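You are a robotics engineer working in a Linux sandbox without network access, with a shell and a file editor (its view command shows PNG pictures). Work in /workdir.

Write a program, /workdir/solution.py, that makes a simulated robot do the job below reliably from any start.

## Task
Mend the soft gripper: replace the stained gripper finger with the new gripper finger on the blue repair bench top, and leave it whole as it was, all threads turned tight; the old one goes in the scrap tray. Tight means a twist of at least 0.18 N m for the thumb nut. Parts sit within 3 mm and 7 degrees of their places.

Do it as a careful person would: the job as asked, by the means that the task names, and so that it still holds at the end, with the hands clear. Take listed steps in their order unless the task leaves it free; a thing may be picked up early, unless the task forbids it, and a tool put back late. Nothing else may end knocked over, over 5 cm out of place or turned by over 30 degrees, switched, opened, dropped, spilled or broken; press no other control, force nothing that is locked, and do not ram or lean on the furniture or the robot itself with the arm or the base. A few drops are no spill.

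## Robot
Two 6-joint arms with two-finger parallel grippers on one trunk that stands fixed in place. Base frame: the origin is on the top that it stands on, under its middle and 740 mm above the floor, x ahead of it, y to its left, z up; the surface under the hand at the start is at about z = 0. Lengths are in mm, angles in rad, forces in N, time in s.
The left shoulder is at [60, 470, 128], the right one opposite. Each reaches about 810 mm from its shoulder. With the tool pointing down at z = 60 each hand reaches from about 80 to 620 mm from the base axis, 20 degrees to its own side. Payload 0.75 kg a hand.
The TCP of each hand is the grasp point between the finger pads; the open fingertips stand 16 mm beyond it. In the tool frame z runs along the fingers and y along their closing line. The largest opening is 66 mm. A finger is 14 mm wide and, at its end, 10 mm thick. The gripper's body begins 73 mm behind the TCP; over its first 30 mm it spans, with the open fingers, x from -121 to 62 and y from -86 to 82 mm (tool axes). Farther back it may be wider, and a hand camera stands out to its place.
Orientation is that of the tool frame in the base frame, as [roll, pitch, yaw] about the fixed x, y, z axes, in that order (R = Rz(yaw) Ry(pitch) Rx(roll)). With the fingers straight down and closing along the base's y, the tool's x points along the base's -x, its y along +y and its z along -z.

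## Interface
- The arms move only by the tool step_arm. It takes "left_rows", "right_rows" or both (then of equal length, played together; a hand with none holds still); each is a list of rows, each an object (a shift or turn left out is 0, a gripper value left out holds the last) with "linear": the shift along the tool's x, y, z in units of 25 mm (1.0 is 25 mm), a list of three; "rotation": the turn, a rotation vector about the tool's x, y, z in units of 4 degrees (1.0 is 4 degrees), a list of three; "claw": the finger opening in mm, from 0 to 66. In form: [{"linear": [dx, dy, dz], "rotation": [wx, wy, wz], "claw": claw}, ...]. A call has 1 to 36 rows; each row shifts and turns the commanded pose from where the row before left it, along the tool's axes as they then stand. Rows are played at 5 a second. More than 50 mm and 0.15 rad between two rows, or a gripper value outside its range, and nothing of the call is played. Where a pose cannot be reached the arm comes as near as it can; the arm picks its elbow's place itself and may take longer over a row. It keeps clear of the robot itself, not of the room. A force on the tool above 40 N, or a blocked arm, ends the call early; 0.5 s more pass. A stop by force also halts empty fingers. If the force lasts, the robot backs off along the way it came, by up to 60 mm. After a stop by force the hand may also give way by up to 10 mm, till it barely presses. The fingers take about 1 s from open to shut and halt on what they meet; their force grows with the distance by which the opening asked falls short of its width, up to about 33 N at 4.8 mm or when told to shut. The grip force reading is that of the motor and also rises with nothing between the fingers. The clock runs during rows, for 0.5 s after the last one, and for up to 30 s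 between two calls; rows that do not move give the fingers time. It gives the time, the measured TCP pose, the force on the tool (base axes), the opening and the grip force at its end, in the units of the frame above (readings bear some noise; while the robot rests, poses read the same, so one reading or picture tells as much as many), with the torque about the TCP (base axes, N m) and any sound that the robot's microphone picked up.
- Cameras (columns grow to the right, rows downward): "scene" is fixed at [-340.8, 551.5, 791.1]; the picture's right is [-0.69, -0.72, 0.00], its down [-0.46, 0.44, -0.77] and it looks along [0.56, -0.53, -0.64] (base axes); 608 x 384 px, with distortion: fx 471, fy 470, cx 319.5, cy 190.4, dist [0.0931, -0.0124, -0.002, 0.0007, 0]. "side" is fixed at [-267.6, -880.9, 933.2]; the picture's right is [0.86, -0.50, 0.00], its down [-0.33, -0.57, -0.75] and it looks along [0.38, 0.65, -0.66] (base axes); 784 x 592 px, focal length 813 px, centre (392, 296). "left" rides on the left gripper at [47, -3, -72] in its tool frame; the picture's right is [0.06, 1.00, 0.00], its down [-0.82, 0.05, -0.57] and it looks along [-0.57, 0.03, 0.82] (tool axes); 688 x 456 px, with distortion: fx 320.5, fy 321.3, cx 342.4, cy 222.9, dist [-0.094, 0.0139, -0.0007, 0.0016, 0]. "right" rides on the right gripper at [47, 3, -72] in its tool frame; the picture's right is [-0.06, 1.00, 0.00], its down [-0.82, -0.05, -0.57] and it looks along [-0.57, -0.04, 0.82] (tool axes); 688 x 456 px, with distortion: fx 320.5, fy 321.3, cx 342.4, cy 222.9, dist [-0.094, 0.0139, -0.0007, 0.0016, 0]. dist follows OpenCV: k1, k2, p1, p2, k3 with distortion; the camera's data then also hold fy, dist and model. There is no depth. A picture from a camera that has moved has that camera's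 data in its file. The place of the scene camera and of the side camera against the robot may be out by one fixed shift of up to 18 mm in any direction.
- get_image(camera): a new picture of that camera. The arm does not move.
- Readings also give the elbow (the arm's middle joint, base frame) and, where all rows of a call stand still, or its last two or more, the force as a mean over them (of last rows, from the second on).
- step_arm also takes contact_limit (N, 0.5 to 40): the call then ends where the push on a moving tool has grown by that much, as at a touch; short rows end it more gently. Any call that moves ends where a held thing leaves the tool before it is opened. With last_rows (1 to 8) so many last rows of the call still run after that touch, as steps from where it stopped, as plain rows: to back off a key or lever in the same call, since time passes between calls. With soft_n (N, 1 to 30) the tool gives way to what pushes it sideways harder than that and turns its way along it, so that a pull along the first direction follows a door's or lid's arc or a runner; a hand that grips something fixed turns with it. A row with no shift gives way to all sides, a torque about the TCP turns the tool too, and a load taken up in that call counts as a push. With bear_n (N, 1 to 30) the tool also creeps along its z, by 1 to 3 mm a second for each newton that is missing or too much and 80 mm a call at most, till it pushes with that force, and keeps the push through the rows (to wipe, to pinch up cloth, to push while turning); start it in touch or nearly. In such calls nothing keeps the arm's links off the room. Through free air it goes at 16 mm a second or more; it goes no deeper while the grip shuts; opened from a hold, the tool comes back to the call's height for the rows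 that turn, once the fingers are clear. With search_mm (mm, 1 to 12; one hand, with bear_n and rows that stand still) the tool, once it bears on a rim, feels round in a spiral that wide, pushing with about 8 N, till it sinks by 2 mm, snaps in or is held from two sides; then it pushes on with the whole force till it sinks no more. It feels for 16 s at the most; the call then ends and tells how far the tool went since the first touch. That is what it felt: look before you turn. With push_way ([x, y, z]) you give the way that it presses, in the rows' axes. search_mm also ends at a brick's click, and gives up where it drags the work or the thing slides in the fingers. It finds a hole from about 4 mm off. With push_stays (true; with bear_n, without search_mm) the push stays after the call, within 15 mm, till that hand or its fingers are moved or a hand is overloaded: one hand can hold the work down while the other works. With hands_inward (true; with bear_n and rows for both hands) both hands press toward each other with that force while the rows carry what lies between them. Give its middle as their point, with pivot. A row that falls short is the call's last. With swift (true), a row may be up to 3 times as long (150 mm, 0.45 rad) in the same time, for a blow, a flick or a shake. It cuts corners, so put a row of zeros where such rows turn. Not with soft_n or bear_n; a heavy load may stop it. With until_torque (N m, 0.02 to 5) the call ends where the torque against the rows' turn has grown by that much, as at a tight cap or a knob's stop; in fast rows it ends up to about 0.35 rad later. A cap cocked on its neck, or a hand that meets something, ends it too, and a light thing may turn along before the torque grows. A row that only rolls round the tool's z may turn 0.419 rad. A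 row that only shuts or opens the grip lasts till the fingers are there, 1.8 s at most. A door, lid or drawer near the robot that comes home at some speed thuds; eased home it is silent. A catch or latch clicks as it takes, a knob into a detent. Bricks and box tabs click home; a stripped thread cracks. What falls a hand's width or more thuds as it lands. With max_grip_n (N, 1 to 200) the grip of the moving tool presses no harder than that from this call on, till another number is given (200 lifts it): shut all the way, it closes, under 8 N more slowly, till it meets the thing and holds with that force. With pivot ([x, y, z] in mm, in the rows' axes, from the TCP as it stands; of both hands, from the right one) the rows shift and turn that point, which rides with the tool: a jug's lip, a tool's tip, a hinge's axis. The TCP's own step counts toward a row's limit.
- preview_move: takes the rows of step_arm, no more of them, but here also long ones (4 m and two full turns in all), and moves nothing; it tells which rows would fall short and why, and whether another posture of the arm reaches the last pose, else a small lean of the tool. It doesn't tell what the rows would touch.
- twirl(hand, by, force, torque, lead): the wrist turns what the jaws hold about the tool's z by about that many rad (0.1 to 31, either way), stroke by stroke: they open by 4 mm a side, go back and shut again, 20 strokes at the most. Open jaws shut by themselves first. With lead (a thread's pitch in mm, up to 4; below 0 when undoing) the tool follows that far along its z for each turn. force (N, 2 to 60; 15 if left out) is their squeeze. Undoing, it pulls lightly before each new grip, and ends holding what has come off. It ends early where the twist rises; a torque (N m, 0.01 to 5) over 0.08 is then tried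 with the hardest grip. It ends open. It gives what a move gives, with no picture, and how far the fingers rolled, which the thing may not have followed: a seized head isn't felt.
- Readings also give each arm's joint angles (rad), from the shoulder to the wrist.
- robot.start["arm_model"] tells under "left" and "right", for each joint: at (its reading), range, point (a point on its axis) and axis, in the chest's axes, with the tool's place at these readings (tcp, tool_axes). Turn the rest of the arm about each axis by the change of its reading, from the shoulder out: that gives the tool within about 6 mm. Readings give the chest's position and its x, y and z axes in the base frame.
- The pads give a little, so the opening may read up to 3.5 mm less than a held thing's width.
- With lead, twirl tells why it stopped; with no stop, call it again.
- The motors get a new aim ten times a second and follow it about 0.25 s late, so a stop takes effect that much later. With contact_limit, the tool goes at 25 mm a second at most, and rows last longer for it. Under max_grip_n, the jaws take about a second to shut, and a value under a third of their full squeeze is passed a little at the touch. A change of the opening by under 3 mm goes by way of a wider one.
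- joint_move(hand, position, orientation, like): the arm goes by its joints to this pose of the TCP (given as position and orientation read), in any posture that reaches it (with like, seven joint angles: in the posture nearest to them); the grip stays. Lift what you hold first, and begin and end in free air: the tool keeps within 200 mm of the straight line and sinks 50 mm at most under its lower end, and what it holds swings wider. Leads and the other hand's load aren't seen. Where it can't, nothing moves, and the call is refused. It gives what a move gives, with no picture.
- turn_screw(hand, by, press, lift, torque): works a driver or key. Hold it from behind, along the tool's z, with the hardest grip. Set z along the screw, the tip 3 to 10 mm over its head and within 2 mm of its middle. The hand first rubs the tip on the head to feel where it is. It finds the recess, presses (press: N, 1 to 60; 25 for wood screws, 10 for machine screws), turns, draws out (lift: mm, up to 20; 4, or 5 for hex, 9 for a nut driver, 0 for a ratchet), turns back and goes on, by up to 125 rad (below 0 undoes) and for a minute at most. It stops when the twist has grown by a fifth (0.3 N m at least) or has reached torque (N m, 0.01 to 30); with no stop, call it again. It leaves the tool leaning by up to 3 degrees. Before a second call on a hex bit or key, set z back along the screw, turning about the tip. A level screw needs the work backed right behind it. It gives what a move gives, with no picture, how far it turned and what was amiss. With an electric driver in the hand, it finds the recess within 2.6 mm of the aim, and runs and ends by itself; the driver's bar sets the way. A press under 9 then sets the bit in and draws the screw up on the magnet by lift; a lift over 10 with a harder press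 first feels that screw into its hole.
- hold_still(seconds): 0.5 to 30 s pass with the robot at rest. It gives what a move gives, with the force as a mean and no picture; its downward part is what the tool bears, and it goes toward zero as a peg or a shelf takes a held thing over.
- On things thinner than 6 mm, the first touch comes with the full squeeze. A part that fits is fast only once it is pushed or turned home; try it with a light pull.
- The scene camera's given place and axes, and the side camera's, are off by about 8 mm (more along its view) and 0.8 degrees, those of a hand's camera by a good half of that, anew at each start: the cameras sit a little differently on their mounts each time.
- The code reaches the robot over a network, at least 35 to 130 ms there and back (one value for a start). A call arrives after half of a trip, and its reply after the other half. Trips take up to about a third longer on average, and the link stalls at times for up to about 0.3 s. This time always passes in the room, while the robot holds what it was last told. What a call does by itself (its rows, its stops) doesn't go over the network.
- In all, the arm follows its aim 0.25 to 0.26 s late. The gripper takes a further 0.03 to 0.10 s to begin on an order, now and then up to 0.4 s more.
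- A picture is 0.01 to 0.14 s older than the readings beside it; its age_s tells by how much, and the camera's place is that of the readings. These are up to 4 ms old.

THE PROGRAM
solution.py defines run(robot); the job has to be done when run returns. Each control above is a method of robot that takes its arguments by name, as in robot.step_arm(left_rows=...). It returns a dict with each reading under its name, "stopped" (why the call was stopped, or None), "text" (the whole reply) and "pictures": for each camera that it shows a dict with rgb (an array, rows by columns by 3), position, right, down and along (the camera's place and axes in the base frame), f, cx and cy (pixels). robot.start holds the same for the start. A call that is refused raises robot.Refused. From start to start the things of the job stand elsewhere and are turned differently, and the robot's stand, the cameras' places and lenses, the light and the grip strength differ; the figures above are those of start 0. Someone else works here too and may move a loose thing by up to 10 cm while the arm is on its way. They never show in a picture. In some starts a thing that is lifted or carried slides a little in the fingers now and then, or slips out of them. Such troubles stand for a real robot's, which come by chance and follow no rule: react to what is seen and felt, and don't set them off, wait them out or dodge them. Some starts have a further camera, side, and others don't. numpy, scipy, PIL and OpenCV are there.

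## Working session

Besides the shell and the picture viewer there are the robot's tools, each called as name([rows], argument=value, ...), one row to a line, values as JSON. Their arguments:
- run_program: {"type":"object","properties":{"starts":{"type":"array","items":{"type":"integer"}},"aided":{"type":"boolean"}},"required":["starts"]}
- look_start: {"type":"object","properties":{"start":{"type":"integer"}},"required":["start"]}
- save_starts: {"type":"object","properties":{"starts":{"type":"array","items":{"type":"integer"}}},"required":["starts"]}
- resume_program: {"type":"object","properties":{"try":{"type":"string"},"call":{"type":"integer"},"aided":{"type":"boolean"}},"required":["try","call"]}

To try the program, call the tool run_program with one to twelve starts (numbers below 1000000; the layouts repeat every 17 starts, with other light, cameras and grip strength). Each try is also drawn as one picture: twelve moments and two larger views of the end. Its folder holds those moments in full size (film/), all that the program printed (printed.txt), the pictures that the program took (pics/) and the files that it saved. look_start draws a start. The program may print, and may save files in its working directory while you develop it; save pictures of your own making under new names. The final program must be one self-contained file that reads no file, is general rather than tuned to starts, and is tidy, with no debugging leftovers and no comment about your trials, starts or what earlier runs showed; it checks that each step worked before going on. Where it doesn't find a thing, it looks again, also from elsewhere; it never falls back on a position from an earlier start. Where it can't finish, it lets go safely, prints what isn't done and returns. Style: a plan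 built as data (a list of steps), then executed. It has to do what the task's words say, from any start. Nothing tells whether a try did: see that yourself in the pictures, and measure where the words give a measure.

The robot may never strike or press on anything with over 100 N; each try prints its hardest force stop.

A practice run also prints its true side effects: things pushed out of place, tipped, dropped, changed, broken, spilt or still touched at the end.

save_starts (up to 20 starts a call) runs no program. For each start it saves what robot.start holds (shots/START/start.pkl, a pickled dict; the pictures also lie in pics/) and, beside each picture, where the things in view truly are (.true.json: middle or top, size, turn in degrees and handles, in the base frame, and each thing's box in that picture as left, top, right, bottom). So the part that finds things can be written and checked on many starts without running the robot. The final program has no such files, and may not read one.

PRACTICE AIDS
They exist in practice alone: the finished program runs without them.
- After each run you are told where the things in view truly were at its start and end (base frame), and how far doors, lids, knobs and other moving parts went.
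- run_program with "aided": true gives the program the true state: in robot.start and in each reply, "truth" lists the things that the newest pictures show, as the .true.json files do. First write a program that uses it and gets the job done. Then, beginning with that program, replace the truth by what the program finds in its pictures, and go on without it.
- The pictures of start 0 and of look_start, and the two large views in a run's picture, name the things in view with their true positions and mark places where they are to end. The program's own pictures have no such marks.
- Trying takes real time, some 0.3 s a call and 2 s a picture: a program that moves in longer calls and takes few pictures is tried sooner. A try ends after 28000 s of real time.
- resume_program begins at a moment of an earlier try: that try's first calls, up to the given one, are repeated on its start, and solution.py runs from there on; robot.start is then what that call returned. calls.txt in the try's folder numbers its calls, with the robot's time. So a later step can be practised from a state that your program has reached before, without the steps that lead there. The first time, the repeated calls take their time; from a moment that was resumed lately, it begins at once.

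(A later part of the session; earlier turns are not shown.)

```bash
cd /workdir && cat src/60_job.py src/70_plan.py
```

```text
# ------------------------------------------------------------------------------------------------ the job

VIEW_HEIGHT = 220.0
REST = dict(left=(190, 310, VIEW_HEIGHT), right=(250, -290, VIEW_HEIGHT))
SURVEY = dict(left=[(110, 230), (260, 220), (30, 280), (200, 60), (90, 70), (340, 90), (220, 380)],
              right=[(130, -250), (280, -200), (200, -40), (30, -230), (90, -70), (340, -60), (280, -360)])
SET_ASIDE = dict(left=(-40, 10, -90), right=(90, 155, 25, -40))  # how far ahead of the studs things are put down
TIGHT = 0.18  # N m


class Job:
    def __init__(self, robot):
        self.robot = robot
        self.hands = {side: Hand(robot, side) for side in ("left", "right")}
        self.base = None  # the pose of the soft gripper
        self.side = -1  # of the stained finger
        self.things = things_for(self.side)
        self.stack = ["old", "collar", "nut"]  # what is on the stud
        self.blocked = []  # tool poses that the hand did not get down to
        self.spare_turn = iter([3] * 10 + [2])  # what the other nut may be turned in all, in degrees

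    # ---- knowing where things are

    @property
    def stud(self):
        return self.base @ Pose(p=[0, self.side * STUD_OFFSET, 0])

    def key_of(self, thing):
        return next(key for key in self.things if self.things[key] is thing)

    def is_fitted(self, thing):
        return self.key_of(thing) in self.stack

    def fitted_parts(self):
        """The parts on the soft gripper, each with its pose in the soft gripper's frame."""
        seats = {key: Pose(p=[0, self.side * STUD_OFFSET, thing.seat]) for key, thing in self.things.items()}
        return ([(self.things[key], seats[key]) for key in self.stack]
                + [(self.things[key], MIRROR @ seats[key]) for key in ("new", "collar", "nut")])

    def gripper_shape(self):
        return sum((thing.shape.at(seat) for thing, seat in self.fitted_parts()), BASE_SHAPE)

    def others(self, thing):
        """All parts but this one, each with its pose."""
        return ([(part, self.base @ seat) for part, seat in self.fitted_parts()]
                + [(part, part.place) for part in self.things.values() if part.place and part is not thing])

    def obstacles(self, thing):
        return sum((part.shape.at(place) for part, place in self.others(thing)), BASE_SHAPE.at(self.base))

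    def correct_pose(self, hand, picture):
        """Corrects the hand's pose by the soft gripper in its picture; tells whether that was seen."""
        eye, matches = hand.camera.inverse, []
        for spread in ([0.7] * 3 + [2.5] * 3, [3, 3, 4, 9, 9, 9], [3, 3, 4, 14, 14, 9]):
            matches.append(picture.fit(self.gripper_shape(), eye @ self.base, eye @ level(hand.pose.p), spread,
                                       hand.own_mask(picture)))
            if matches[-1].good(0.64, 70):
                break
        match = max(matches, key=lambda match: match.evidence)
        if match.good(0.54, 70):
            hand.correct(self.base @ match.pose.inverse @ hand.mount.inverse)
        return match.good(0.54, 70)

    def sight(self, hand):
        picture = hand.look()
        if not self.correct_pose(hand, picture):
            raise Trouble("the soft gripper is not seen")
        return picture

    def locate(self, hand, picture, thing, guesses, spread, least=0.5):
        """The pose near one of the guesses in which the picture shows a thing best, or None."""
        spread = np.array(spread, float) * [1, 1, not thing.is_round, 1, 1, 1]
        mask = hand.jaws_mask(picture, 1) if thing is hand.load else hand.own_mask(picture)
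        eye, coloured, matches = hand.camera.inverse, picture.coloured(thing.colour), []
        others = self.obstacles(thing)
        for guess in guesses:
            match = picture.fit(thing.shape_from(guess.inverse(hand.camera.p)), eye @ guess,
                                eye @ Pose(guess.R, guess(thing.middle)), spread, mask)
            covered = picture.cover(thing.shape.at(match.pose), 0) & ~mask
            if (match.good(least, 24) and covered.any() and coloured[covered].mean() > 0.25
                    and (thing is hand.load or others.clearance(hand.camera(match.pose(thing.middle))) > -4)):
                matches.append(match)
        return hand.camera @ max(matches, key=lambda match: match.evidence).pose if matches else None

    def patches(self, hand, picture, thing):
        """The largest patches of a thing's colour that are neither other parts nor printed on the leaflet: the
        outline of each, about where it lies, and whether that is at the soft gripper."""
        alike = ("brass", "brown") if thing.colour == "brown" else (thing.colour,)
        twins = sum((part.shape.at(place) for part, place in self.others(thing) if part.colour in alike), Shape())
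        mask = hand.own_mask(picture) | picture.cover(twins.at(hand.camera.inverse), 5)
        found, gripper = [], self.gripper_shape().at(self.base)
        for pixels, on_white in picture.patches(thing.colour, mask):
            spot = picture.cast(pixels, hand.camera, 15).mean(0)
            at_gripper = gripper.clearance(np.linspace(spot, hand.camera.p, 20)[:8]) < 35
            if (at_gripper or not on_white) and norm(spot - hand.shoulder) < 700 and spot[0] > -120:
                found.append((pixels, spot, at_gripper))
        return sorted(found, key=lambda patch: -len(patch[0]))[:3]

    def recognise(self, hand, picture, thing):
        """Looks for a loose thing in a picture, in any attitude; notes its place and tells whether it was seen."""
        patches = self.patches(hand, picture, thing)
        if any(at_gripper for _, _, at_gripper in patches):
            sighted = self.correct_pose(hand, picture)
            patches = [patch for patch in self.patches(hand, picture, thing) if sighted or not patch[2]]
        guesses = [thing.place] if thing.place else []
        for pixels, _, at_gripper in patches:
            guesses += thing.guesses(picture, hand.camera, pixels, 75 * at_gripper)
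        if any(at_gripper for _, _, at_gripper in patches):
            guesses.append(self.stud.raised(thing.seat + 3))
        twins = [place(part.middle) for part, place in self.others(thing) if part.colour == thing.colour]
        guesses = [guess for guess in guesses if all(norm(guess(thing.middle) - twin) > 18 for twin in twins)]
        place = self.locate(hand, picture, thing, guesses, [3, 3, 4, 6, 6, 5], 0.62)
        if place:
            thing.found_at(place)
        return bool(place)

    def view(self, hand, spot, turned=False):
        """Takes a picture of a spot on the bench, looking ahead or else away from the shoulder."""
        facing = level([*spot[:2], VIEW_HEIGHT], hand.bearing(np.r_[spot[:2], 0]) if turned else 0)
        x, y, z = facing([-60, 0, 0])
        hand.rise()
        with suppress(Trouble):
            hand.travel(downward([np.clip(x, 70 if abs(y) < 150 else -40, 310), y, z], facing.yaw))
        return hand.look()

    def find(self, hand, thing):
        """Looks for a loose thing: where it was, where its colour shows, then all over the hand's side."""
        first = thing.place(thing.middle) if thing.place else thing.lost_at
        views = [(first, turned) for turned in (False, True) if first is not None]
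        views += [(spot, turned) for turned in (False, True) for spot in SURVEY[hand.side]]
        followed = []
        while views:
            aim, turned = views.pop(0)
            picture = self.view(hand, aim, turned)
            if self.recognise(hand, picture, thing):
                spot = thing.place(thing.middle)
                if norm(spot[:2] - aim[:2]) > 40:
                    self.recognise(hand, self.view(hand, spot, turned), thing)
                return
            for _, spot, _ in reversed(self.patches(hand, picture, thing)):
                if len(followed) < 6 and all(norm(spot - other) > 40 for other in followed):
                    followed.append(spot)
                    views[:0] = [(spot, False), (spot, True)]
        raise OutOfReach(f"the {hand.side} hand does not find the {thing.name}")

    def recognise_gripper(self, hand, picture):
        """Fits the soft gripper to each pair of brass nuts; the stained finger tells its side."""
        mask = hand.own_mask(picture)
        nuts = [picture.cast(pixels, hand.camera, 76).mean(0) for pixels, _ in picture.patches("brass", mask)]
        eye = hand.camera.inverse
        for a, b in permutations(nuts, 2):
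            if abs(norm(a - b) - 2 * STUD_OFFSET) < 15:
                guess = level([*(a + b)[:2] / 2, 0], heading(a - b) - 90)
                match = picture.fit(self.gripper_shape(), eye @ guess, eye @ guess.raised(76), [3, 3, 3, 4, 4, 8], mask)
                if match.good(0.62, 200):
                    green = [picture.coloured("green")[picture.cover(FINGER_SHAPE.at(
                        match.pose @ Pose(p=[0, side * STUD_OFFSET, 30])), 0)].sum() for side in (-1, 1)]
                    self.side = -1 if green[0] < green[1] else 1
                    self.things = things_for(self.side)
                    return match.pose
        return None

    def see_on_stud(self, hand, stud, thing):
        """Looks at a stud from above; gives the thing's pose in the stud's frame, or None."""
        picture = self.sight(hand)
        place = self.locate(hand, picture, thing, [stud.raised(thing.seat + 2)], [0.7, 0.7, 3, 1, 1, 4])
        return stud.inverse @ place if place else None

    # ---- taking, carrying and putting down

    def check_hold(self, hand, picture=None):
        """Makes sure that the load is still held and, from a picture, how."""
        thing = hand.load
        if not hand.grips(thing):
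            raise Trouble(f"the {thing.name} has slipped out")
        if picture:
            place = (self.locate(hand, picture, thing, [hand.pose @ thing.hold], [1.5, 1.5, 1, 2, 2, 2], 0.66)
                     or self.locate(hand, picture, thing, [hand.pose @ hold for hold in thing.slid()], [5, 6, 4, 4, 4, 4]))
            thing.hold_is_seen = bool(place)
            if place:
                thing.hold = hand.pose.inverse @ place

    @contextmanager
    def trying(self, tool):
        """Keeps a tool pose in mind as blocked unless what is done there succeeds."""
        self.blocked.append(tool)
        yield
        self.blocked.pop()

    def choose(self, hand, options):
        """The cheapest option (a cost, a tool pose and more) that the arm reaches. Poses cost extra if they were
        blocked before, or if the gripper's body comes near the leaflet behind the soft gripper."""
        def cost(option):
            tool = option[1]
            x, y, _ = self.base.inverse(tool([-121, 0, -73]))
            blocked = sum(norm(tool.p - pose.p) < 8 and norm(turn_of(tool.R @ pose.R.T)) < 20 for pose in self.blocked)
            return option[0] + 60 * blocked + (y > -100) * max(0, x - 170) / 2

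        options = [option for option in options if abs(hand.twist(option[1])) <= hand.TWIST]
        for option in sorted(options, key=cost)[:40]:
            if hand.reaches(option[1]):
                return option[1:]
        raise OutOfReach(f"the {hand.side} arm does not reach there")

    def working_yaw(self, hand, thing, point):
        """The hand's heading for fitting a thing: the nut is to be screwed on with one long roll."""
        return hand.bearing(point) + hand.TWIST - 2 if thing.is_threaded else self.base.yaw

    def choose_grasp(self, hand, thing, loyalty=0.0):
        """A tool pose for taking a loose thing, the jaws' opening, and how much room they have there. Loyalty is
        the cost of each degree that the hand would have to turn."""
        obstacles, options = self.obstacles(thing), []
        for cost, tool, width in thing.grasps(self.working_yaw(hand, thing, thing.place(thing.middle))):
            cost += loyalty * norm(turn_of(tool.R @ hand.pose.R.T))
            for spare in (20, 12, 7):
                room = obstacles.clearance(tool(hand_hull(width + spare)))
                options.append((cost + 200 / spare + 40 * max(0, 3 - room), tool, width + spare, room))
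                if room > 3:
                    break
        return self.choose(hand, options)

    def hover_over_loose(self, hand, thing):
        """Brings the open jaws over a loose thing and looks again from close by; gives the pose to grasp it at."""
        tool, opening, room = self.choose_grasp(hand, thing)
        for _ in range(4):
            with self.trying(tool):
                hand.set_jaws(opening)
                hand.travel(tool.backed(55))
                if not self.recognise(hand, hand.look(), thing):
                    raise Trouble(f"the {thing.name} is not seen from close by")
            tool, opening, room = self.choose_grasp(hand, thing, 0.6)
            if room < 0 and not thing.was_dragged:
                self.drag_clear(hand, thing)
                raise Trouble(f"the jaws had no room round the {thing.name}")
            if hand.is_at(tool.backed(55), 20, 20, 18):
                thing.was_dragged = False
                if abs(opening - hand.opening) > 1.5:
                    hand.set_jaws(opening)
                return tool
        raise Trouble(f"it is not clear how the {thing.name} lies")

    def drag_clear(self, hand, thing):
        """Presses the shut jaws on a thing and draws it toward more room."""
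        obstacles, hull, body = self.obstacles(thing), hand_hull(0), thing.place(thing.shape.edges[:, :3])
        options = []
        for grip, way, yaw in product(thing.grips, range(0, 360, 30), range(0, 360, 90)):
            point, pull = thing.place(grip), self.base.R @ turn([0, 0, way]) @ [28, 0, 0]
            near = body[(norm((body - point)[:, :2]) < 16) & (body[:, 2] > point[2])]
            tool = downward([*point[:2], near[:, 2].max() + 16], self.base.yaw + yaw)
            rooms = [obstacles.clearance(np.vstack([near, tool(hull)]) + share * pull) for share in (0, 0.3, 0.6, 1)]
            options.append((10 * max(0, 1 - min(rooms)) - obstacles.clearance(point + pull), tool, pull))
        tool, pull = self.choose(hand, options)
        thing.was_dragged = True
        hand.travel(tool.raised(45))
        hand.set_jaws(0, 5)
        hand.go(tool.raised(10), 1.5, 4, 8)
        hand.lower(tool, 3)
        hand.bear(5, [{}] * 3 + [{"linear": (hand.pose.R.T @ pull / 14 / 25).tolist()}] * 14)

    def hover_over_fitted(self, hand, thing):
        """Brings the open jaws over the uppermost thing on the stud; gives the pose to grasp it at."""
        tool = self.stud.raised(thing.seat) @ thing.grasp
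        hand.set_jaws(thing.width + 20)
        hand.travel(tool.raised(55))
        seen = self.see_on_stud(hand, self.stud, thing)
        self.stack.pop()
        thing.place = self.stud.raised(thing.seat)
        if not seen:
            raise Trouble(f"the {thing.name} is not seen on the stud")
        return tool
< truncated lines 273-348 >
... spots and headings, with that much room round it if possible."""
        thing, obstacles, bulk = hand.load, self.obstacles(hand.load), self.bulk(hand)

        def option(rank, spot, yaw):
            tool = self.standing(hand, spot, yaw, obstacles)
            cramped = max(0, room - obstacles.clearance(tool(bulk))) if room else 0
            return rank + 5 * cramped + abs(hand.twist(tool) - hand.twist(hand.pose)) / 30, tool, spot, yaw

        tool, spot, yaw = self.choose(hand, [option(rank, spot, yaw) for rank, spot in enumerate(spots) for yaw in yaws])
        with self.trying(tool):
            self.carry(hand, tool.raised(22))
            self.check_hold(hand, hand.look())
            if not hand.is_at(tool := self.standing(hand, spot, yaw, obstacles), 12, 40, 8):
                self.carry(hand, tool.raised(22))
            hand.lower(tool, 2)
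            self.check_hold(hand)
            if thing.hold_is_seen and hand.pose.p[2] > tool.p[2] + 10 + slope(-tool.R[:, 2]) / 4:
                raise Trouble(f"something is in the way of the {thing.name}")
        self.let_go(hand)

    def put_aside(self, hand):
        sign = np.sign(hand.shoulder[1])
        spots = [self.base([x, sign * y, 0]) for y in (165, 220) for x in SET_ASIDE[hand.side]]
        self.put_down(hand, spots, hand.pose.yaw + 180 + np.arange(0, 360, 30), 25)

    def let_go(self, hand):
        thing = hand.load
        thing.place, thing.hold, hand.load = hand.pose @ thing.hold, None, None
        hand.set_jaws(hand.opening + 20)
        if abs(hand.pose.R[2, 1]) > 0.5:
            hand.go(hand.pose.backed(45), stride=8)
        hand.rise()

    # ---- at the stud

    def on_stud(self, hand, height):
        """The tool's pose that has the load on the stud's axis, with its underside at that height."""
        thing = hand.load
        tool = self.stud.raised(height) @ thing.hold.inverse
        if thing.is_round:
            tool = tool.turned_about(self.stud.p, [0, 0, self.working_yaw(hand, thing, self.stud.p) + 180 - tool.yaw])
        return tool

    def line_up(self, hand):
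        """Brings the load's hole just over the stud."""
        self.carry(hand, self.on_stud(hand, STUD_TOP + 20))
        for _ in range(2):
            self.check_hold(hand, self.sight(hand))
            if not hand.load.is_well_held:
                raise Trouble(f"the {hand.load.name} has slid in the jaws")
            if hand.is_at(self.on_stud(hand, STUD_TOP + 14), 7, 16, 3):
                break
            hand.go(self.on_stud(hand, STUD_TOP + 14), 2, 6, 8)

    def enter(self, hand, height):
        """Lowers the load onto the stud, at most to that height. The soft arm strays on its way down, much the same
        each time: if the load lands beside the stud's axis, the next try aims against that."""
        aim = np.zeros(3)
        for _ in range(3):
            hand.go(self.on_stud(hand, STUD_TOP + 6).moved(aim), 0.9, 4.5, 8)
            hand.lower(self.on_stud(hand, height).moved(aim), 2)
            self.check_hold(hand)
            miss = hand.pose.p - self.on_stud(hand, STUD_TOP).p
            if miss[2] < -2.2 or norm(miss[:2]) < 1.1:
                return
            aim[:2] -= 0.6 * miss[:2]

    def slide_home(self, hand):
        """Lets the load down the stud onto its seat; where it catches, feels round for the way on."""
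        seated = self.on_stud(hand, hand.load.seat)
        self.enter(hand, hand.load.seat)
        for _ in range(6):
            height = hand.pose.p[2]
            if hand.is_at(seated, 4, 2.5, 5):
                return
            if norm((hand.pose.p - seated.p)[:2]) > 4 or height < seated.p[2]:
                break
            hand.lower(seated, 2)
            if hand.pose.p[2] > max(height - 2, seated.p[2] + 2.5):
                hand.bear(6, [{}] * 3, search_mm=3)
            self.check_hold(hand)
        raise Trouble(f"the {hand.load.name} does not go home")

    def reach_for_nut(self, hand, stud, twist):
        """Brings the open jaws down round the nut on a stud; gives the height of its underside."""
        nut = self.things["nut"]
        hand.set_jaws(nut.width + 20)
        hand.travel(hand.twisted(stud.raised(hand.SAFE_HEIGHT).p, twist))
        seen = self.see_on_stud(hand, stud, nut)
        if not seen:
            raise Trouble("the thumb nut is not seen on the stud")
        tool = hand.twisted(stud.raised(seen.p[2] + GRIP_HEIGHT).p, twist)
        hand.go(tool.raised(18), 1.5, 4, 8)
        hand.lower(tool)
        return seen.p[2]

    def regrip_nut(self, hand, stud, height, twist, grip=200):
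        """Opens the jaws, rolls the wrist back, and grips the nut, whose underside is at that height."""
        nut = self.things["nut"]
        hand.set_jaws(nut.width + 12)
        hand.roll(hand.twist(hand.pose) - twist)
        hand.go(hand.twisted(stud.raised(height + GRIP_HEIGHT).p, twist), 2, 2.5, 8)
        hand.set_jaws(0, grip)
        if not hand.grips(nut):
            raise Trouble("the jaws missed the thumb nut")

    def comes_off(self, hand):
        """Pulls lightly at what the jaws hold; tells whether it rises."""
        height = hand.pose.p[2]
        hand.bear(-4, [{}] * 7)
        return hand.pose.p[2] > height + 1.5

    def unscrew(self, hand, nut):
        try:
            height = self.reach_for_nut(hand, self.stud, -hand.TWIST)
            for _ in range(14):
                self.regrip_nut(hand, self.stud, height, -hand.TWIST)
                if not hand.roll(-2 * hand.TWIST, PITCH):
                    raise Trouble("the thumb nut does not turn")
                height = min(height + 2 * hand.TWIST / 360 * PITCH, STUD_TOP - 2)
                if height > STUD_TOP - 4 and self.comes_off(hand):
                    break
            else:
                raise Trouble("the thumb nut does not come off")
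        finally:
            self.stack.remove("nut")
            nut.place = self.stud.raised(nut.seat + 2)
        self.lift(hand, nut, nut.grasp.inverse)

    def tighten_on(self, hand, stud, notches, aim):
        """Turns a nut on by these notches till the twist is up to the aim; the friction in the wrist reads as
        twist too, so the aim lies well above what is asked."""
        nut, torque = self.things["nut"], 0.0
        if self.reach_for_nut(hand, stud, 30) > nut.seat + 3.5:
            raise Trouble("the thumb nut is not down on the collar")
        self.regrip_nut(hand, stud, nut.seat, 30)
        for notch in notches:
            hand.roll(notch)
            if hand.read("torque")[2] > TIGHT and (torque := hand.torque()) > aim:
                break
        hand.set_jaws(nut.width + 20)
        hand.rise()
        if torque < 1.2 * TIGHT:
            raise Trouble("the thumb nut does not get tight")

    # ---- steps

    def calibrate(self, hand):
        if not hand.calibrate(Picture(self.robot.start["pictures"][hand.side])):
            hand.set_jaws(hand.OPEN)
            if not any(hand.calibrate(self.view(hand, spot)) for spot in SURVEY[hand.side][:2]):
                raise Trouble("the jaws are not recognised in the picture")

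    def withdraw(self, hand):
        hand.travel(downward(REST[hand.side]))

    def find_gripper(self, hand):
        for spot in ((220, -20), (220, 90), (220, -140), (320, 0), (140, -60)):
            found = self.recognise_gripper(hand, self.view(hand, spot))
            if found:
                break
        else:
            raise Trouble("the soft gripper is not found")
        seen = hand.camera @ found
        self.base = level([*seen.p[:2], 0], seen.yaw)
        hand.correct(self.base @ found.inverse @ hand.mount.inverse)
        first_read, first_true = hand.reading.p, hand.pose.p
        hand.travel(downward(self.base.p + [-30, np.sign(hand.shoulder[1]) * 170, VIEW_HEIGHT]))
        self.sight(hand)
        # The way that the hand went between the two pictures tells how the soft gripper is truly turned.
        in_base = self.base.inverse @ hand.pose
        askew = heading(hand.reading.p - first_read) - heading(hand.pose.p - first_true)
        self.base = level(self.base.p, self.base.yaw + askew)
        hand.correct(self.base @ in_base)

    def take_bearings(self, hand):
        for offset in ((0, 0, 180), (-30, 60, 220), (-50, 0, 220)):
            hand.travel(downward(self.base.p + offset))
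            if self.correct_pose(hand, hand.look()):
                return
        raise Trouble("the soft gripper is not seen")

    def set_aside(self, hand, thing):
        self.take(hand, thing)
        self.put_aside(hand)
        self.find(hand, thing)

    def lies_in_tray(self, hand, finger):
        tray = self.things["tray"]
        self.find(hand, tray)
        self.find(hand, finger)
        return (abs(tray.place.inverse(finger.place(finger.shape.corners))[:, :2]) < [96, 66]).all()

    def scrap(self, hand, finger):
        tray = self.things["tray"]
        if hand.load or self.is_fitted(finger) or not self.lies_in_tray(hand, finger):
            self.take(hand, finger)
            self.carry(hand, downward([*tray.place.p[:2], 110], self.base.yaw).moved([30, 0, 0]))
            if not self.recognise(hand, hand.look(), tray):
                self.find(hand, tray)
            askew = (hand.pose @ finger.hold).yaw - hand.pose.yaw
            self.put_down(hand, [tray.place.p], tray.place.yaw - askew + np.array([0, 180]), 0)
            if not self.lies_in_tray(hand, finger):
                raise Trouble("the stained finger is not in the tray")

    def fit(self, hand, thing):
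        self.take_well(hand, thing)
        self.line_up(hand)
        self.slide_home(hand)
        self.let_go(hand)
        self.stack.append(self.key_of(thing))
        thing.place = None
        seen = self.see_on_stud(hand, self.stud, thing)
        if not seen or norm(seen.p[:2]) > 2.5 or abs(seen.p[2] - thing.seat) > 4 or abs(seen.yaw) > 6:
            raise Trouble(f"the {thing.name} does not sit in its place")

    def start_thread(self, hand, nut):
        self.take_well(hand, nut)
        for feel_round in (False, True):
            self.line_up(hand)
            self.enter(hand, STUD_TOP - 2)
            if feel_round:
                hand.bear(6, [{}] * 3, search_mm=3)
            hand.bear(4, [{"rotation": [0, 0, 2 * hand.TWIST / 16 / 4]}] * 16, until_torque=0.15)
            self.check_hold(hand)
            if not self.comes_off(hand):
                self.let_go(hand)
                self.stack.append("nut")
                nut.place = None
                return
        raise Trouble("the thread does not take")

    def run_down(self, hand, nut):
        height = self.reach_for_nut(hand, self.stud, hand.TWIST)
        for _ in range(14):
            self.regrip_nut(hand, self.stud, height, hand.TWIST, 12)
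            if not hand.roll(2 * hand.TWIST, PITCH, until_torque=0.1):
                hand.set_jaws(nut.width + 20)
                return hand.rise()
            height = max(height - 2 * hand.TWIST / 360 * PITCH, nut.seat)
        raise Trouble("the thumb nut does not come to a stop")

    def tighten(self, hand):
        self.tighten_on(hand, self.stud, [4] * 40, 1.9 * TIGHT)

    def tighten_other(self, hand):
        self.tighten_on(hand, self.base @ Pose(p=[0, -self.side * STUD_OFFSET, 0]), self.spare_turn, 1.6 * TIGHT)

    # ---- between tries

    def other(self, hand):
        return self.hands["left" if hand.side == "right" else "right"]

    def make_room(self, hand):
        self.withdraw(self.other(hand))

    def recover(self, hand):
        """After a failed try: notes a lost load, frees the jaws and rises."""
        thing = hand.load
        if thing and not hand.grips(thing):
            print(f"  the {thing.name} is no longer in the jaws")
            thing.lost_at, thing.hold, hand.load = (hand.came_from.p + hand.pose.p) / 2, None, None
        if hand.load:
            hand.rise(self.passing_height(hand, [hand.pose]), 7)
            self.check_hold(hand, hand.look())
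        else:
            if hand.read("grip_force") > 4:
                hand.set_jaws(hand.opening + 12)
            hand.stand_straight()
            hand.set_jaws(hand.OPEN)

    def give_up(self, hand):
        """Sets down what the hand holds, and gets out of the way."""
        if hand.load:
            self.put_aside(hand)
        self.withdraw(hand)


# ------------------------------------------------------------------------------------------------ the plan

class Step(NamedTuple):
    what: str
    action: Callable
    hand: str  # the other one takes over if a loose part is out of this one's reach
    thing: str = None
    tries: int = 3


PLAN = [
    Step("find how the right camera sits", Job.calibrate, "right"),
    Step("find how the left camera sits", Job.calibrate, "left"),
    Step("find the soft gripper", Job.find_gripper, "right"),
    Step("find where the left hand truly is", Job.take_bearings, "left"),
    Step("find the scrap tray", Job.find, "right", "tray"),
    Step("unscrew the thumb nut", Job.take, "right", "nut", 8),
    Step("set the thumb nut aside", Job.set_aside, "right", "nut", 8),
    Step("set the collar aside", Job.set_aside, "right", "collar", 8),
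    Step("put the stained finger in the scrap tray", Job.scrap, "right", "old", 10),
    Step("fit the new finger", Job.fit, "left", "new", 12),
    Step("put the collar back", Job.fit, "right", "collar", 12),
    Step("start the thumb nut on its thread", Job.start_thread, "right", "nut", 12),
    Step("run the thumb nut down", Job.run_down, "right", "nut"),
    Step("turn the thumb nut tight", Job.tighten, "right"),
    Step("see that the other thumb nut is tight too", Job.tighten_other, "left"),
    Step("move the hands clear", Job.withdraw, "left"),
]


def attempt(job, action, *arguments):
    """Runs an action; gives the trouble that it met, if any."""
    try:
        action(job, *arguments)
    except (Trouble, job.robot.Refused) as trouble:
        print(f"  {trouble}")
        return trouble
    return None


def carry_out(job, step):
    print(step.what)
    hand = next((hand for hand in job.hands.values() if hand.load), job.hands[step.hand])
    things = [job.things[step.thing]] if step.thing else []
    for _ in range(step.tries):
        trouble = attempt(job, Job.make_room, hand) or attempt(job, step.action, hand, *things)
        if not trouble:
            return True
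        if attempt(job, Job.recover, hand):
            attempt(job, Job.recover, hand)
        if isinstance(trouble, OutOfReach) and not hand.load:
            hand = job.other(hand)
    attempt(job, Job.give_up, hand)
    return False


def run(robot):
    job = Job(robot)
    for number, step in enumerate(PLAN):
        if not carry_out(job, step):
            print("Not done: " + "; ".join(left.what for left in PLAN[number:]))
            return
    print("Done: the new finger is fitted, both thumb nuts are tight, and the stained finger lies in the scrap tray.")
```

```bash
cd /workdir && sed -n 270,352p src/60_job.py
```

```text
        if not seen:
            raise Trouble(f"the {thing.name} is not seen on the stud")
        return tool

    def take(self, hand, thing):
        """Picks a thing up from wherever it is, unless the hand has it already."""
        if hand.load is thing:
            return
        if not self.is_fitted(thing):
            self.find(hand, thing)
            if thing.is_threaded and norm(thing.place.p - self.stud.raised(thing.seat + 4).p) < 9:
                self.stack.append("nut")
                thing.place = None
        if self.is_fitted(thing) and thing.is_threaded:
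            return self.unscrew(hand, thing)
        tool = self.hover_over_fitted(hand, thing) if self.is_fitted(thing) else self.hover_over_loose(hand, thing)
        with self.trying(tool):
            hand.go(tool.backed(32), 3, 8, 8)
            hand.go(tool.backed(17), 1.5, 4, 8)
            touched = hand.lower(tool)
            if not hand.is_at(tool, 4, 4, 4):
                raise Trouble(f"the jaws do not get round the {thing.name}")
            if touched or hand.read("force")[2] > 7:
                hand.go(hand.pose.raised(3), 2, 1.5, 8)
            hand.set_jaws(0)
            if not hand.grips(thing):
                raise Trouble(f"the jaws missed the {thing.name}")
        self.lift(hand, thing, Pose(tool.R, hand.pose.p).inverse @ thing.place)

    def take_well(self, hand, thing):
        """Takes a thing for fitting it. If it lies or sits awkwardly, it is stood in a clear place and taken anew."""
        for _ in range(5):
            self.take(hand, thing)
            if thing.is_well_held:
                return
            self.put_aside(hand)
        raise Trouble(f"the {thing.name} does not get well into the hand")

    def lift(self, hand, thing, hold):
        x, _, z = hold(thing.grips[0])
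        hand.load, thing.place = thing, None
        thing.hold = hold.moved([x, 0, z] - hold(thing.grips[0]) if thing.is_round else 0)
        hand.rise(self.passing_height(hand, [hand.pose]), 6)
        self.check_hold(hand, hand.look())

    def bulk(self, hand):
        """Points on the hand and its load, in the tool frame."""
        return np.vstack([hand_hull(hand.opening + 20), hand.load.hold(hand.load.shape.edges[:, :3])])

    def passing_height(self, hand, poses):
        """The lowest height of the TCP at which hand and load are well clear of everything in all these poses."""
        bulk = self.bulk(hand)
        return 20 + self.obstacles(hand.load).lift_over(np.vstack([pose.at_height(0)(bulk) for pose in poses]), 15)

    def carry(self, hand, goal):
        """Takes the load to a goal, no higher than the things on the way call for. A finger is turned beside the
        soft gripper, where its tip has room."""
        legs = [goal]
        if not hand.load.is_round and not hand.is_at(goal, 80, np.inf, 20):
            beside = self.base([0, np.sign(hand.shoulder[1]) * 220, 0])
            legs = [hand.twisted(beside, hand.twist(hand.pose)), Pose(goal.R, beside), goal]
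            if hand.is_at(goal, np.inf, np.inf, 20):
                legs = legs[1:]
        for leg in legs:
            height = self.passing_height(hand, hand.way(hand.pose, leg, 20))
            hand.rise(height, 7)
            hand.go(leg.at_height(max(height, leg.p[2])), 10, 9, degrees=4)
            self.check_hold(hand)
        hand.go(goal, 10, 9, 15, 4)

    def standing(self, hand, spot, yaw, obstacles):
        """The tool's pose, with that heading, that sets the load down at a spot as upright as the hand allows."""
        thing = hand.load
        tool = downward([0, 0, 0], yaw) @ Pose(thing.levelling(thing.hold)[0])
        tool = tool.moved([*spot[:2], 0] - tool(thing.hold(thing.middle)))
        return tool.raised(obstacles.lift_over(tool(self.bulk(hand)), 0))

    def put_down(self, hand, spots, yaws, room):
        """Sets the load down at the best of these spots and headings, with that much room round it if possible."""
        thing, obstacles, bulk = hand.load, self.obstacles(hand.load), self.bulk(hand)

        def option(rank, spot, yaw):
            tool = self.standing(hand, spot, yaw, obstacles)
```

```bash
cd /workdir && cat src/40_hand.py src/30_vision.py
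```

```text
# ------------------------------------------------------------------------------------------------ hands

class Trouble(Exception):
    """A step did not work out."""


class OutOfReach(Trouble):
    """This hand cannot get at a thing; the other one may."""


class Hand:
    """One arm with its jaws and its camera. Poses are true ones: the readings, less the error seen in pictures."""
    OPEN = 66.0
    WRIST = 200.0  # how far the wrist lies behind the TCP
    TWIST = 160.0  # how far the wrist is rolled either way, in degrees
    SAFE_HEIGHT = 130.0  # from here on, the hand and its load pass over everything on the bench
    PITCHES = (-52, 32)  # how far the hand can lean about its closing line before its body meets the bench
    PLAY = np.array([1.5, 9.0, 5.0, 1.5, 2.5, 1.5]) / 1000  # a low guess at half of each joint's dead band, in rad

    def __init__(self, robot, side):
        self.robot, self.side = robot, side
        self.model = robot.start["arm_model"][side]
        self.chest = Pose(np.array(robot.start["chest axes"]).T, robot.start["chest position"])
        self.shoulder = self.chest(self.model["point"][0])
        self.reply = robot.start
        self.command = self.reading
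        self.rest_lag = np.zeros(6)
        self.error = Pose()  # by how much the wrist is truly turned and shifted against its reading
        self.nominal_mount = self.reading.inverse @ Picture(robot.start["pictures"][side]).pose
        self.mount = self.nominal_mount
        self.load = None
        self.came_from = self.pose

    def read(self, name):
        return np.array(self.reply[f"{self.side}_{name}"])

    @property
    def reading(self):
        return Pose(Rotation.from_euler("xyz", self.read("orientation")).as_matrix(), self.read("position"))

    @property
    def pose(self):
        wrist = self.reading.backed(self.WRIST)
        return Pose(self.error.R @ wrist.R, wrist.p + self.error.p).backed(-self.WRIST)

    @property
    def camera(self):
        return self.pose @ self.mount

    @property
    def opening(self):
        return float(self.read("width"))

    def correct(self, true_pose):
        true, read = true_pose.backed(self.WRIST), self.reading.backed(self.WRIST)
        self.error = Pose(true.R @ read.R.T, true.p - read.p)

    def as_read(self, pose):
        wrist = pose.backed(self.WRIST)
        return Pose(self.error.R.T @ wrist.R, wrist.p - self.error.p).backed(-self.WRIST)

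    def jacobian(self):
        link, axes, points = self.chest, [], []
        for angle, at, point, axis in zip(self.read("joint angles"), *(self.model[k] for k in ("at", "point", "axis"))):
            if any(axis):
                axes.append(link.R @ axis)
                points.append(link(point))
                link = link @ Pose().turned_about(point, np.array(axis) * np.degrees(angle - at))
        return np.vstack([np.cross(axes, self.reading.p - np.array(points)).T, np.transpose(axes)])

    def joint_steps(self, pose):
        """The small joint turns that lead from the reading to this pose."""
        gap = np.r_[pose.p - self.reading.p, np.radians(turn_of(pose.R @ self.reading.R.T))]
        return np.linalg.solve(self.jacobian(), gap)

    def led(self, pose, lag):
        """The command that lies ahead of a pose by this lag in the joints."""
        gap = self.jacobian() @ lag
        return Pose(turn(np.degrees(gap[3:])) @ pose.R, pose.p + gap[:3])

    def bearing(self, point):
        return heading(point - self.shoulder)

    def twist(self, pose):
        """How far the wrist is rolled at this pose."""
        return wrapped(pose.yaw - 180 - self.bearing(pose.p))

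    def twisted(self, point, twist):
        """The downward pose at a point with the wrist rolled so far."""
        return downward(point, self.bearing(np.array(point)) + twist)

    def way(self, start, goal, stride=40.0, stride_degrees=7.5):
        """Poses that ease over from a start to a goal, rolling the way that the wrist allows."""
        roll = self.twist(goal) - self.twist(start) + self.bearing(goal.p) - self.bearing(start.p)
        lean = turn_of(turn([0, 0, -roll]) @ goal.R @ start.R.T)
        count = max(norm(goal.p - start.p) / stride, (abs(roll) + norm(lean)) / stride_degrees)
        t = np.linspace(0, 1, 1 + (int(np.ceil(count * 1.5)) if count > 1 else 1))
        return [Pose(turn([0, 0, roll * s]) @ turn(lean * s) @ start.R, start.p + s * (goal.p - start.p))
                for s in t * t * (3 - 2 * t)]

    @staticmethod
    def rows(poses):
        steps = [before.inverse @ pose for before, pose in zip(poses, poses[1:])]
        return [{"linear": (step.p / 25).tolist(), "rotation": (turn_of(step.R) / 4).tolist()} for step in steps]

    def reaches(self, goal):
        """Asks whether the arm could come down to this pose along the tool's axis, and go straight up again."""
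        poses, hover = [self.command], goal.backed(65)
        for station in (hover.at_height(self.SAFE_HEIGHT + 10), hover, goal.raised(-6),
                        goal.at_height(self.SAFE_HEIGHT + 10)):
            poses += self.way(poses[-1], self.as_read(station), 120, 40)[1:]
        return "fall short" not in self.robot.preview_move(**{self.side + "_rows": self.rows(poses)})["text"]

    def play(self, rows, **options):
        """Plays rows; tells whether they ran to their end."""
        for first in range(0, len(rows), 36):
            self.came_from = self.pose
            self.reply = self.robot.step_arm(**{self.side + "_rows": rows[first:first + 36]}, **options)
            if self.reply["stopped"] or "out of reach" in self.reply["text"]:
                self.settle()
                return False
        return True

    def settle(self):
        """Sets the command to where the hand has got to, so that the arm neither pushes nor pulls."""
        for self.command in (self.led(self.reading, self.rest_lag), self.reading):
            with suppress(self.robot.Refused):
                self.reply = self.robot.joint_move(
                    hand=self.side, position=self.command.p.tolist(), like=self.read("joint angles").tolist(),
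                    orientation=Rotation.from_matrix(self.command.R).as_euler("xyz").tolist())
                return

    def shift(self, goal, stride=40.0, **options):
        """One move that allows for the joints' friction, and learns from how they followed."""
        before, goal = self.reading, self.as_read(goal)
        steps = self.joint_steps(goal)
        command = self.led(goal, self.rest_lag + self.PLAY * np.clip(steps / 0.002, -1, 1))
        rows = self.rows(self.way(self.command, command, stride)) + [{}]
        self.command = command
        if not self.play(rows, **options):
            return False
        moved, lag = -self.joint_steps(before), self.joint_steps(command)
        self.rest_lag = np.where(abs(moved) > 0.003, lag - np.sign(moved) * self.PLAY,
                                 np.clip(self.rest_lag, lag - self.PLAY, lag + self.PLAY))
        stuck = (abs(steps) > 0.002) & (abs(moved) < np.minimum(0.003, 0.3 * abs(steps)))
        self.rest_lag += stuck * np.sign(steps) * self.PLAY / 2
        return True

    def is_at(self, goal, sideways, upward, degrees=2.0):
        gap, twist = goal.p - self.pose.p, norm(turn_of(goal.R @ self.pose.R.T))
        return norm(gap[:2]) <= sideways and abs(gap[2]) <= upward and twist <= degrees

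    def go(self, goal, sideways=15.0, upward=15.0, stride=40.0, degrees=2.0):
        """Moves through free air, and corrects what the soft joints leave over."""
        for _ in range(4):
            if self.is_at(goal, sideways, upward, degrees):
                return
            if not (self.shift(goal, stride, contact_limit=25) if stride <= 8 else self.shift(goal, stride)):
                raise Trouble(f"the {self.side} hand was stopped on its way")
            stride = min(stride, 8)
        if not self.is_at(goal, sideways + 10, upward + 10, degrees + 3):
            raise Trouble(f"the {self.side} hand does not get to {np.round(goal.p)}")

    def rise(self, height=SAFE_HEIGHT, slack=15.0):
        if self.pose.p[2] < height - slack:
            self.go(self.pose.at_height(height), upward=slack, stride=20, degrees=4)

    def stand_straight(self):
        """Rises, and ends any lean, which may keep the arm from rising."""
        with suppress(Trouble):
            self.rise()
        self.go(self.twisted(self.pose.p, self.twist(self.pose)), degrees=4)
        self.rise()

    def travel(self, goal):
        """Goes up, across and down again."""
        if not self.is_at(goal, 15, np.inf, 4):
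            self.rise()
            self.go(goal.at_height(max(goal.p[2], self.SAFE_HEIGHT)), degrees=4)
        self.go(goal, stride=25, degrees=4)

    def lower(self, goal, beyond=0.0):
        """Goes straight down to the goal, aiming a little beyond it if told; tells whether a touch stopped it."""
        lag = self.rest_lag
        for _ in range(3):
            touched = not self.shift(goal.raised(-beyond), 6, contact_limit=12)
            if touched or self.pose.p[2] < goal.p[2] + 1.5:
                break
        if beyond and self.rest_lag is not lag:
            self.rest_lag = lag
            self.settle()
        return touched

    def bear(self, force, rows, **options):
        """Plays rows while pushing straight down with that force, or pulling up if it is below zero."""
        way = self.reading.R.T @ [0, 0, -np.sign(force)]
        if self.play(rows, bear_n=abs(force), push_way=way.tolist(), **options):
            self.settle()

    def roll(self, degrees, lead=0.0, stride=22.0, **options):
        """Rolls the wrist, clockwise seen from above, following a thread of that lead."""
        count, sink = int(abs(degrees) // stride) + 1, lead * degrees / 360
        self.command = self.command @ Pose(turn([0, 0, degrees]), [0, 0, sink])
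        row = {"rotation": [0, 0, degrees / count / 4], "linear": [0, 0, sink / count / 25]}
        return self.play([row] * count + [{}], **options)

    def torque(self):
        """The twist that the wrist exerts, clockwise seen from above, as a mean of several readings."""
        readings = [self.read("torque")[2]]
        for _ in range(3):
            self.play([{}])
            readings.append(self.read("torque")[2])
        return np.mean(readings)

    def set_jaws(self, opening, grip=200):
        self.play([{"claw": min(opening, self.OPEN)}, {}], max_grip_n=grip)

    def grips(self, thing):
        return 10 < self.opening < thing.width + 3 and self.read("grip_force") > 4

    def look(self):
        return Picture(self.robot.get_image(camera=self.side)["pictures"][self.side])

    def jaws_mask(self, picture, margin=3):
        return picture.cover(jaws_shape(self.opening).at(self.mount.inverse), margin)

    def own_mask(self, picture):
        """What the jaws and their load hide."""
        load = self.load.shape.at(self.mount.inverse @ self.load.hold) if self.load else Shape()
        return self.jaws_mask(picture) | picture.cover(load, 6)

    def calibrate(self, picture):
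        """Finds how the camera sits on the hand, from the open jaws in its picture."""
        jaws, nominal = Shape([jaws_shape(self.OPEN).edges]), self.nominal_mount.inverse
        for shift in [(0, 0, 0), *product((-9, 9), repeat=3)]:
            guess = nominal.moved(shift)
            match = picture.fit(jaws, guess, Pose(guess.R), [0.35] * 3 + [4] * 3)
            if match.good(0.68, 100):
                self.mount = match.pose.inverse
                return True
        return False

# ------------------------------------------------------------------------------------------------ vision

@dataclass
class Match:
    """A fitted shape: its pose in the camera's frame and the share of its visible edges that the picture bears out."""
    pose: Pose
    share: float
    count: int

    def good(self, share, count):
        return self.share >= share and self.count >= count

    @property
    def evidence(self):
        """How much more of the shape is borne out than chance would give."""
        return (self.share - 0.4) * np.sqrt(self.count)


class Picture:
    BINS = 8
    COLOURS = dict(green=(-9, -0.25, -9, -0.35), brass=(0.05, 0.65, -9, -0.8), brown=(0.12, 0.5, -1.0, -0.4),
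                   red=(0.7, 9, -9, 9), blue=(-9, -0.15, 0.28, 9),
                   white=(-0.02, 0.25, -0.35, -0.06))  # bounds of log(red / green) and of log(blue / green)

    def __init__(self, data):
        self.rgb = np.asarray(data["rgb"], np.float32)
        self.size = np.array(self.rgb.shape[1::-1])
        axes = np.array([data["right"], data["down"], data["along"]], float).T
        self.pose = Pose(Rotation.from_matrix(axes).as_matrix(), data["position"])
        self.focal = np.array([data["f"], data.get("fy", data["f"])])
        self.centre = np.array([data["cx"], data["cy"]]) - 0.5
        self.dist = np.array(data.get("dist", np.zeros(5)), float)
        self.tones = 16 * np.sqrt(self.rgb)
        self.edge_maps = {}

    def project(self, points):
        """Pixels of points in the camera's frame."""
        x, y = np.moveaxis(np.clip(points[..., :2] / np.maximum(points[..., 2:], 1), -2, 2), -1, 0)
        k1, k2, p1, p2, k3 = self.dist
        r = x * x + y * y
        gain = 1 + r * (k1 + r * (k2 + r * k3))
        bent = np.stack([x * gain + 2 * p1 * x * y + p2 * (r + 2 * x * x),
                         y * gain + p1 * (r + 2 * y * y) + 2 * p2 * x * y], -1)
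        return bent * self.focal + self.centre

    def cast(self, pixels, camera, height):
        """Where the rays through these pixels meet a level plane, the camera standing at the given pose."""
        matrix = np.array([[self.focal[0], 0, self.centre[0]], [0, self.focal[1], self.centre[1]], [0, 0, 1]])
        flat = cv2.undistortPoints(np.array(pixels, float).reshape(-1, 1, 2), matrix, self.dist).reshape(-1, 2)
        rays = np.c_[flat, np.ones(len(flat))] @ camera.R.T
        return camera.p + rays * ((height - camera.p[2]) / np.minimum(rays[:, 2:], -1e-3))

    def cover(self, shape, margin=3):
        """The mask of what the solids of a shape, given in the camera's frame, cover."""
        mask = np.zeros(self.rgb.shape[:2], np.uint8)
        for corners in shape.solids:
            pairs = ConvexHull(corners).simplices[:, [0, 1, 1, 2, 2, 0]].reshape(-1, 2)
            steps = np.linspace(0, 1, 8)[:, None, None]
            points = (corners[pairs[:, 0]] * steps + corners[pairs[:, 1]] * (1 - steps)).reshape(-1, 3)
            cv2.fillConvexPoly(mask, cv2.convexHull(np.round(self.project(points)).astype(np.int32)), 1)
        return cv2.dilate(mask, np.ones((2 * margin + 1,) * 2, np.uint8)) > 0

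    def inside(self, pixels, mask=None):
        ok = ((pixels > 3) & (pixels < self.size - 4)).all(-1)
        if mask is not None:
            ok[ok] = ~mask[pixels[ok][:, 1].astype(int), pixels[ok][:, 0].astype(int)]
        return ok

    def coloured(self, colour):
        red, green, blue = np.log(cv2.GaussianBlur(self.rgb, (0, 0), 1.2) + 6).transpose(2, 0, 1)
        a, b, c, d = self.COLOURS[colour]
        return (a < red - green) & (red - green < b) & (c < blue - green) & (blue - green < d)

    def patches(self, colour, mask):
        """The patches of a colour outside the mask: the outline of each, and whether white lies around it."""
        found = cv2.morphologyEx(np.uint8(self.coloured(colour) & ~mask), cv2.MORPH_OPEN, np.ones((2, 2)))
        found = cv2.morphologyEx(found, cv2.MORPH_CLOSE, np.ones((5, 5)))
        white = self.coloured("white") & (self.rgb[..., 1] > 60)
        for outline in cv2.findContours(found, cv2.RETR_EXTERNAL, cv2.CHAIN_APPROX_NONE)[0]:
            if cv2.contourArea(outline) > 60:
                rim = cv2.drawContours(np.zeros_like(found), [outline], 0, 1, 25) > found
                yield outline[:, 0], white[rim].mean() > 0.35

    def outline_poses(self, pixels, camera, corners, attitudes, highest):
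        """Compares an outline with what a convex solid would show in each attitude, lying about on the bench or up
        to that much higher. Gives the misfit in pixels and the pose for the attitude that fits best."""
        angles = np.arange(24) * np.pi / 12
        ways = np.array([np.cos(angles), np.sin(angles)])
        centre = (pixels.min(0) + pixels.max(0)) / 2
        turned = corners @ attitudes.transpose(0, 2, 1)
        heights = -turned[..., 2].min(1)
        middles = self.cast(np.tile(centre, (len(heights), 1)), camera, heights[:, None])
        seen = ((pixels - centre) @ ways).max(0) + 0.5
        shown = ((self.project(camera.inverse(turned + middles[:, None])) - centre) @ ways).max(1)
        unshifted = np.eye(24) - ways.T @ ways / 12
        sizes = (shown @ unshifted @ seen) / ((shown @ unshifted) ** 2).sum(1)
        sizes = np.clip(sizes, 1 / (1 + 8 / camera.p[2]), 1 / (1 - min((highest + 8) / camera.p[2], 0.7)))
        gaps = seen - sizes[:, None] * shown
        misfits = (gaps @ unshifted).std(1)
        k = misfits.argmin()
        height = camera.p[2] - (camera.p[2] - heights[k]) / sizes[k]
        return misfits[k], Pose(attitudes[k], self.cast(centre + ways @ gaps[k] / 12, camera, height)[0])

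    def edge_map(self, blur):
        """For each direction, how near each pixel is to an edge that runs that way."""
        if not self.edge_maps:
            smooth = cv2.GaussianBlur(self.tones, (0, 0), 0.8)
            dx, dy = cv2.Sobel(smooth, -1, 1, 0) / 8, cv2.Sobel(smooth, -1, 0, 1) / 8
            strongest = (dx * dx + dy * dy).argmax(2)[..., None]
            dx, dy = (np.take_along_axis(d, strongest, 2)[..., 0] for d in (dx, dy))
            on_edge = cv2.Canny((dx * 16).astype(np.int16), (dy * 16).astype(np.int16), 40, 70, L2gradient=True) > 0
            angle = np.arctan2(dy, dx)
            self.edge_maps[0] = np.array([
                cv2.distanceTransform(np.uint8(~(on_edge & (abs(np.cos(angle - k * np.pi / self.BINS)) > 0.94))),
                                      cv2.DIST_L2, 3) for k in range(self.BINS)])
        if blur not in self.edge_maps:
            nearness = np.exp(-0.5 * (self.edge_maps[0] / blur) ** 2)
            self.edge_maps[blur] = nearness - 0.5 * np.array([cv2.blur(m, (61, 61)) for m in nearness])
        return self.edge_maps[blur]

    def edge_offsets(self, pixels, normals, reach):
        """How far along each normal the most likely edge lies; not a number where there is none."""
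        steps = np.arange(-reach - 1, reach + 1.01, 0.5)
        profile = 0
        for aside in (-1, 0, 1):
            spots = pixels[:, None] + steps[:, None] * normals[:, None] + aside * normals[:, None, ::-1] * [-1, 1]
            profile = profile + cv2.remap(self.tones, spots.astype(np.float32), None, cv2.INTER_CUBIC,
                                          borderMode=cv2.BORDER_REPLICATE) / 3
        change = norm(profile[:, 2:] - profile[:, :-2])
        before, here, after, steps = change[:, :-2], change[:, 1:-1], change[:, 2:], steps[2:-2]
        worth = np.where((here > before) & (here >= after) & (here > 4),
                         np.sqrt(here) * np.exp(-(steps / reach) ** 2), 0)
        offsets = steps + 0.25 * (before - after) / np.minimum(before - 2 * here + after, -1e-6)
        return np.where(worth.max(1) > 0, offsets[np.arange(len(pixels)), worth.argmax(1)], np.nan)

    def fit(self, shape, guess, frame, spread, mask=None):
        """Finds a shape near a guessed pose. It may be off by turns (degrees) about and shifts along the axes of
        the frame, with the given standard deviations. Poses are in the camera's frame."""
        spread = np.array(spread, float)
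        local = shape.at(frame.inverse @ guess)

        def placed(errors, points):
            errors = np.atleast_2d(errors) * spread
            R = frame.R @ turn(errors[:, :3])
            return points @ R.transpose(0, 2, 1) + frame(errors[:, 3:])[:, None]

        def pose_at(error):
            return frame @ Pose(turn(error[:3] * spread[:3]), error[3:] * spread[3:])

        def visible(error):
            pose = pose_at(error)
            edges = local.edges[~local.hides(local.edges[:, :3], pose.inverse.p)]
            pixels = self.project(pose(edges[:, :3]))
            along = self.project(pose(edges[:, :3] + 0.1 * edges[:, 3:])) - pixels
            normals = along[:, ::-1] * [1, -1] / (norm(along)[:, None] + 1e-9)
            ok = self.inside(pixels, mask)
            return edges[ok, :3], normals[ok]

        def sensitivity(error, points):
            pixels = self.project(placed(np.vstack([error, error + 1e-3 * np.eye(6)]), points))
            return pixels[0], np.moveaxis(pixels[1:] - pixels[0], 0, -1) / 1e-3

        def search(points, normals):
            """An annealed random search; gives a few differing starts for the exact fit."""
            pixels, slopes = sensitivity(np.zeros(6), points)
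            bins = np.round(np.arctan2(normals[:, 1], normals[:, 0]) * self.BINS / np.pi).astype(int) % self.BINS
            strength, ways = np.linalg.eigh(np.einsum("nij,nik->jk", slopes, slopes) / len(points))
            swarm = RANDOM.normal(size=(4000, 6)) * 1.2
            for blur in (6, 6, 4, 4, 3, 3, 2, 2, 1.5, 1.5):
                spots = np.clip(np.round(pixels + np.einsum("nij,sj->sni", slopes, swarm, optimize=True)),
                                0, self.size - 1).astype(np.int32)
                score = self.edge_map(blur)[bins, spots[..., 1], spots[..., 0]].mean(1) - 0.002 * (swarm ** 2).sum(1)
                best = swarm[np.argsort(-score)[:60]]
                stride = np.minimum(0.5, 0.6 * blur / np.sqrt(np.maximum(strength, 1e-9)))
                jumps = RANDOM.normal(size=(1200, 6)) * RANDOM.uniform(0.3, 1.5, (1200, 1))
                swarm = np.vstack([best, np.repeat(best, 20, 0) + (jumps * stride) @ ways.T])
            return best[[0, 10, 30]]

        def refine(error):
            share, points = 0.0, []
            for reach in (4, 3, 3, 2.5, 2.5):
                points, normals = visible(error)
                if len(points) < 8:
                    return 0.0, 0, error
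                pixels, slopes = sensitivity(error, points)
                offsets = np.nan_to_num(self.edge_offsets(pixels, normals, reach), nan=99)
                slopes, step = np.einsum("nij,ni->nj", slopes, normals), np.zeros(6)
                for _ in range(5):
                    weighted = slopes.T / (1 + ((offsets - slopes @ step) / (reach / 4)) ** 2) ** 2
                    step = np.linalg.solve(weighted @ slopes + np.eye(6), weighted @ offsets - error)
                error = error + step
                share = np.exp(-0.5 * ((offsets - slopes @ step) / 0.7) ** 2).mean()
            return share, len(points), error

        points, normals = visible(np.zeros(6))
        if len(points) < 8:
            return Match(guess, 0.0, 0)
        some = RANDOM.permutation(len(points))[:200]
        fits = [refine(start) for start in (np.zeros(6), *search(points[some], normals[some]))]
        share, count, error = max(fits, key=lambda fit: fit[0] - 0.002 * fit[2] @ fit[2])
        return Match(pose_at(error) @ frame.inverse @ guess, share, count)
```

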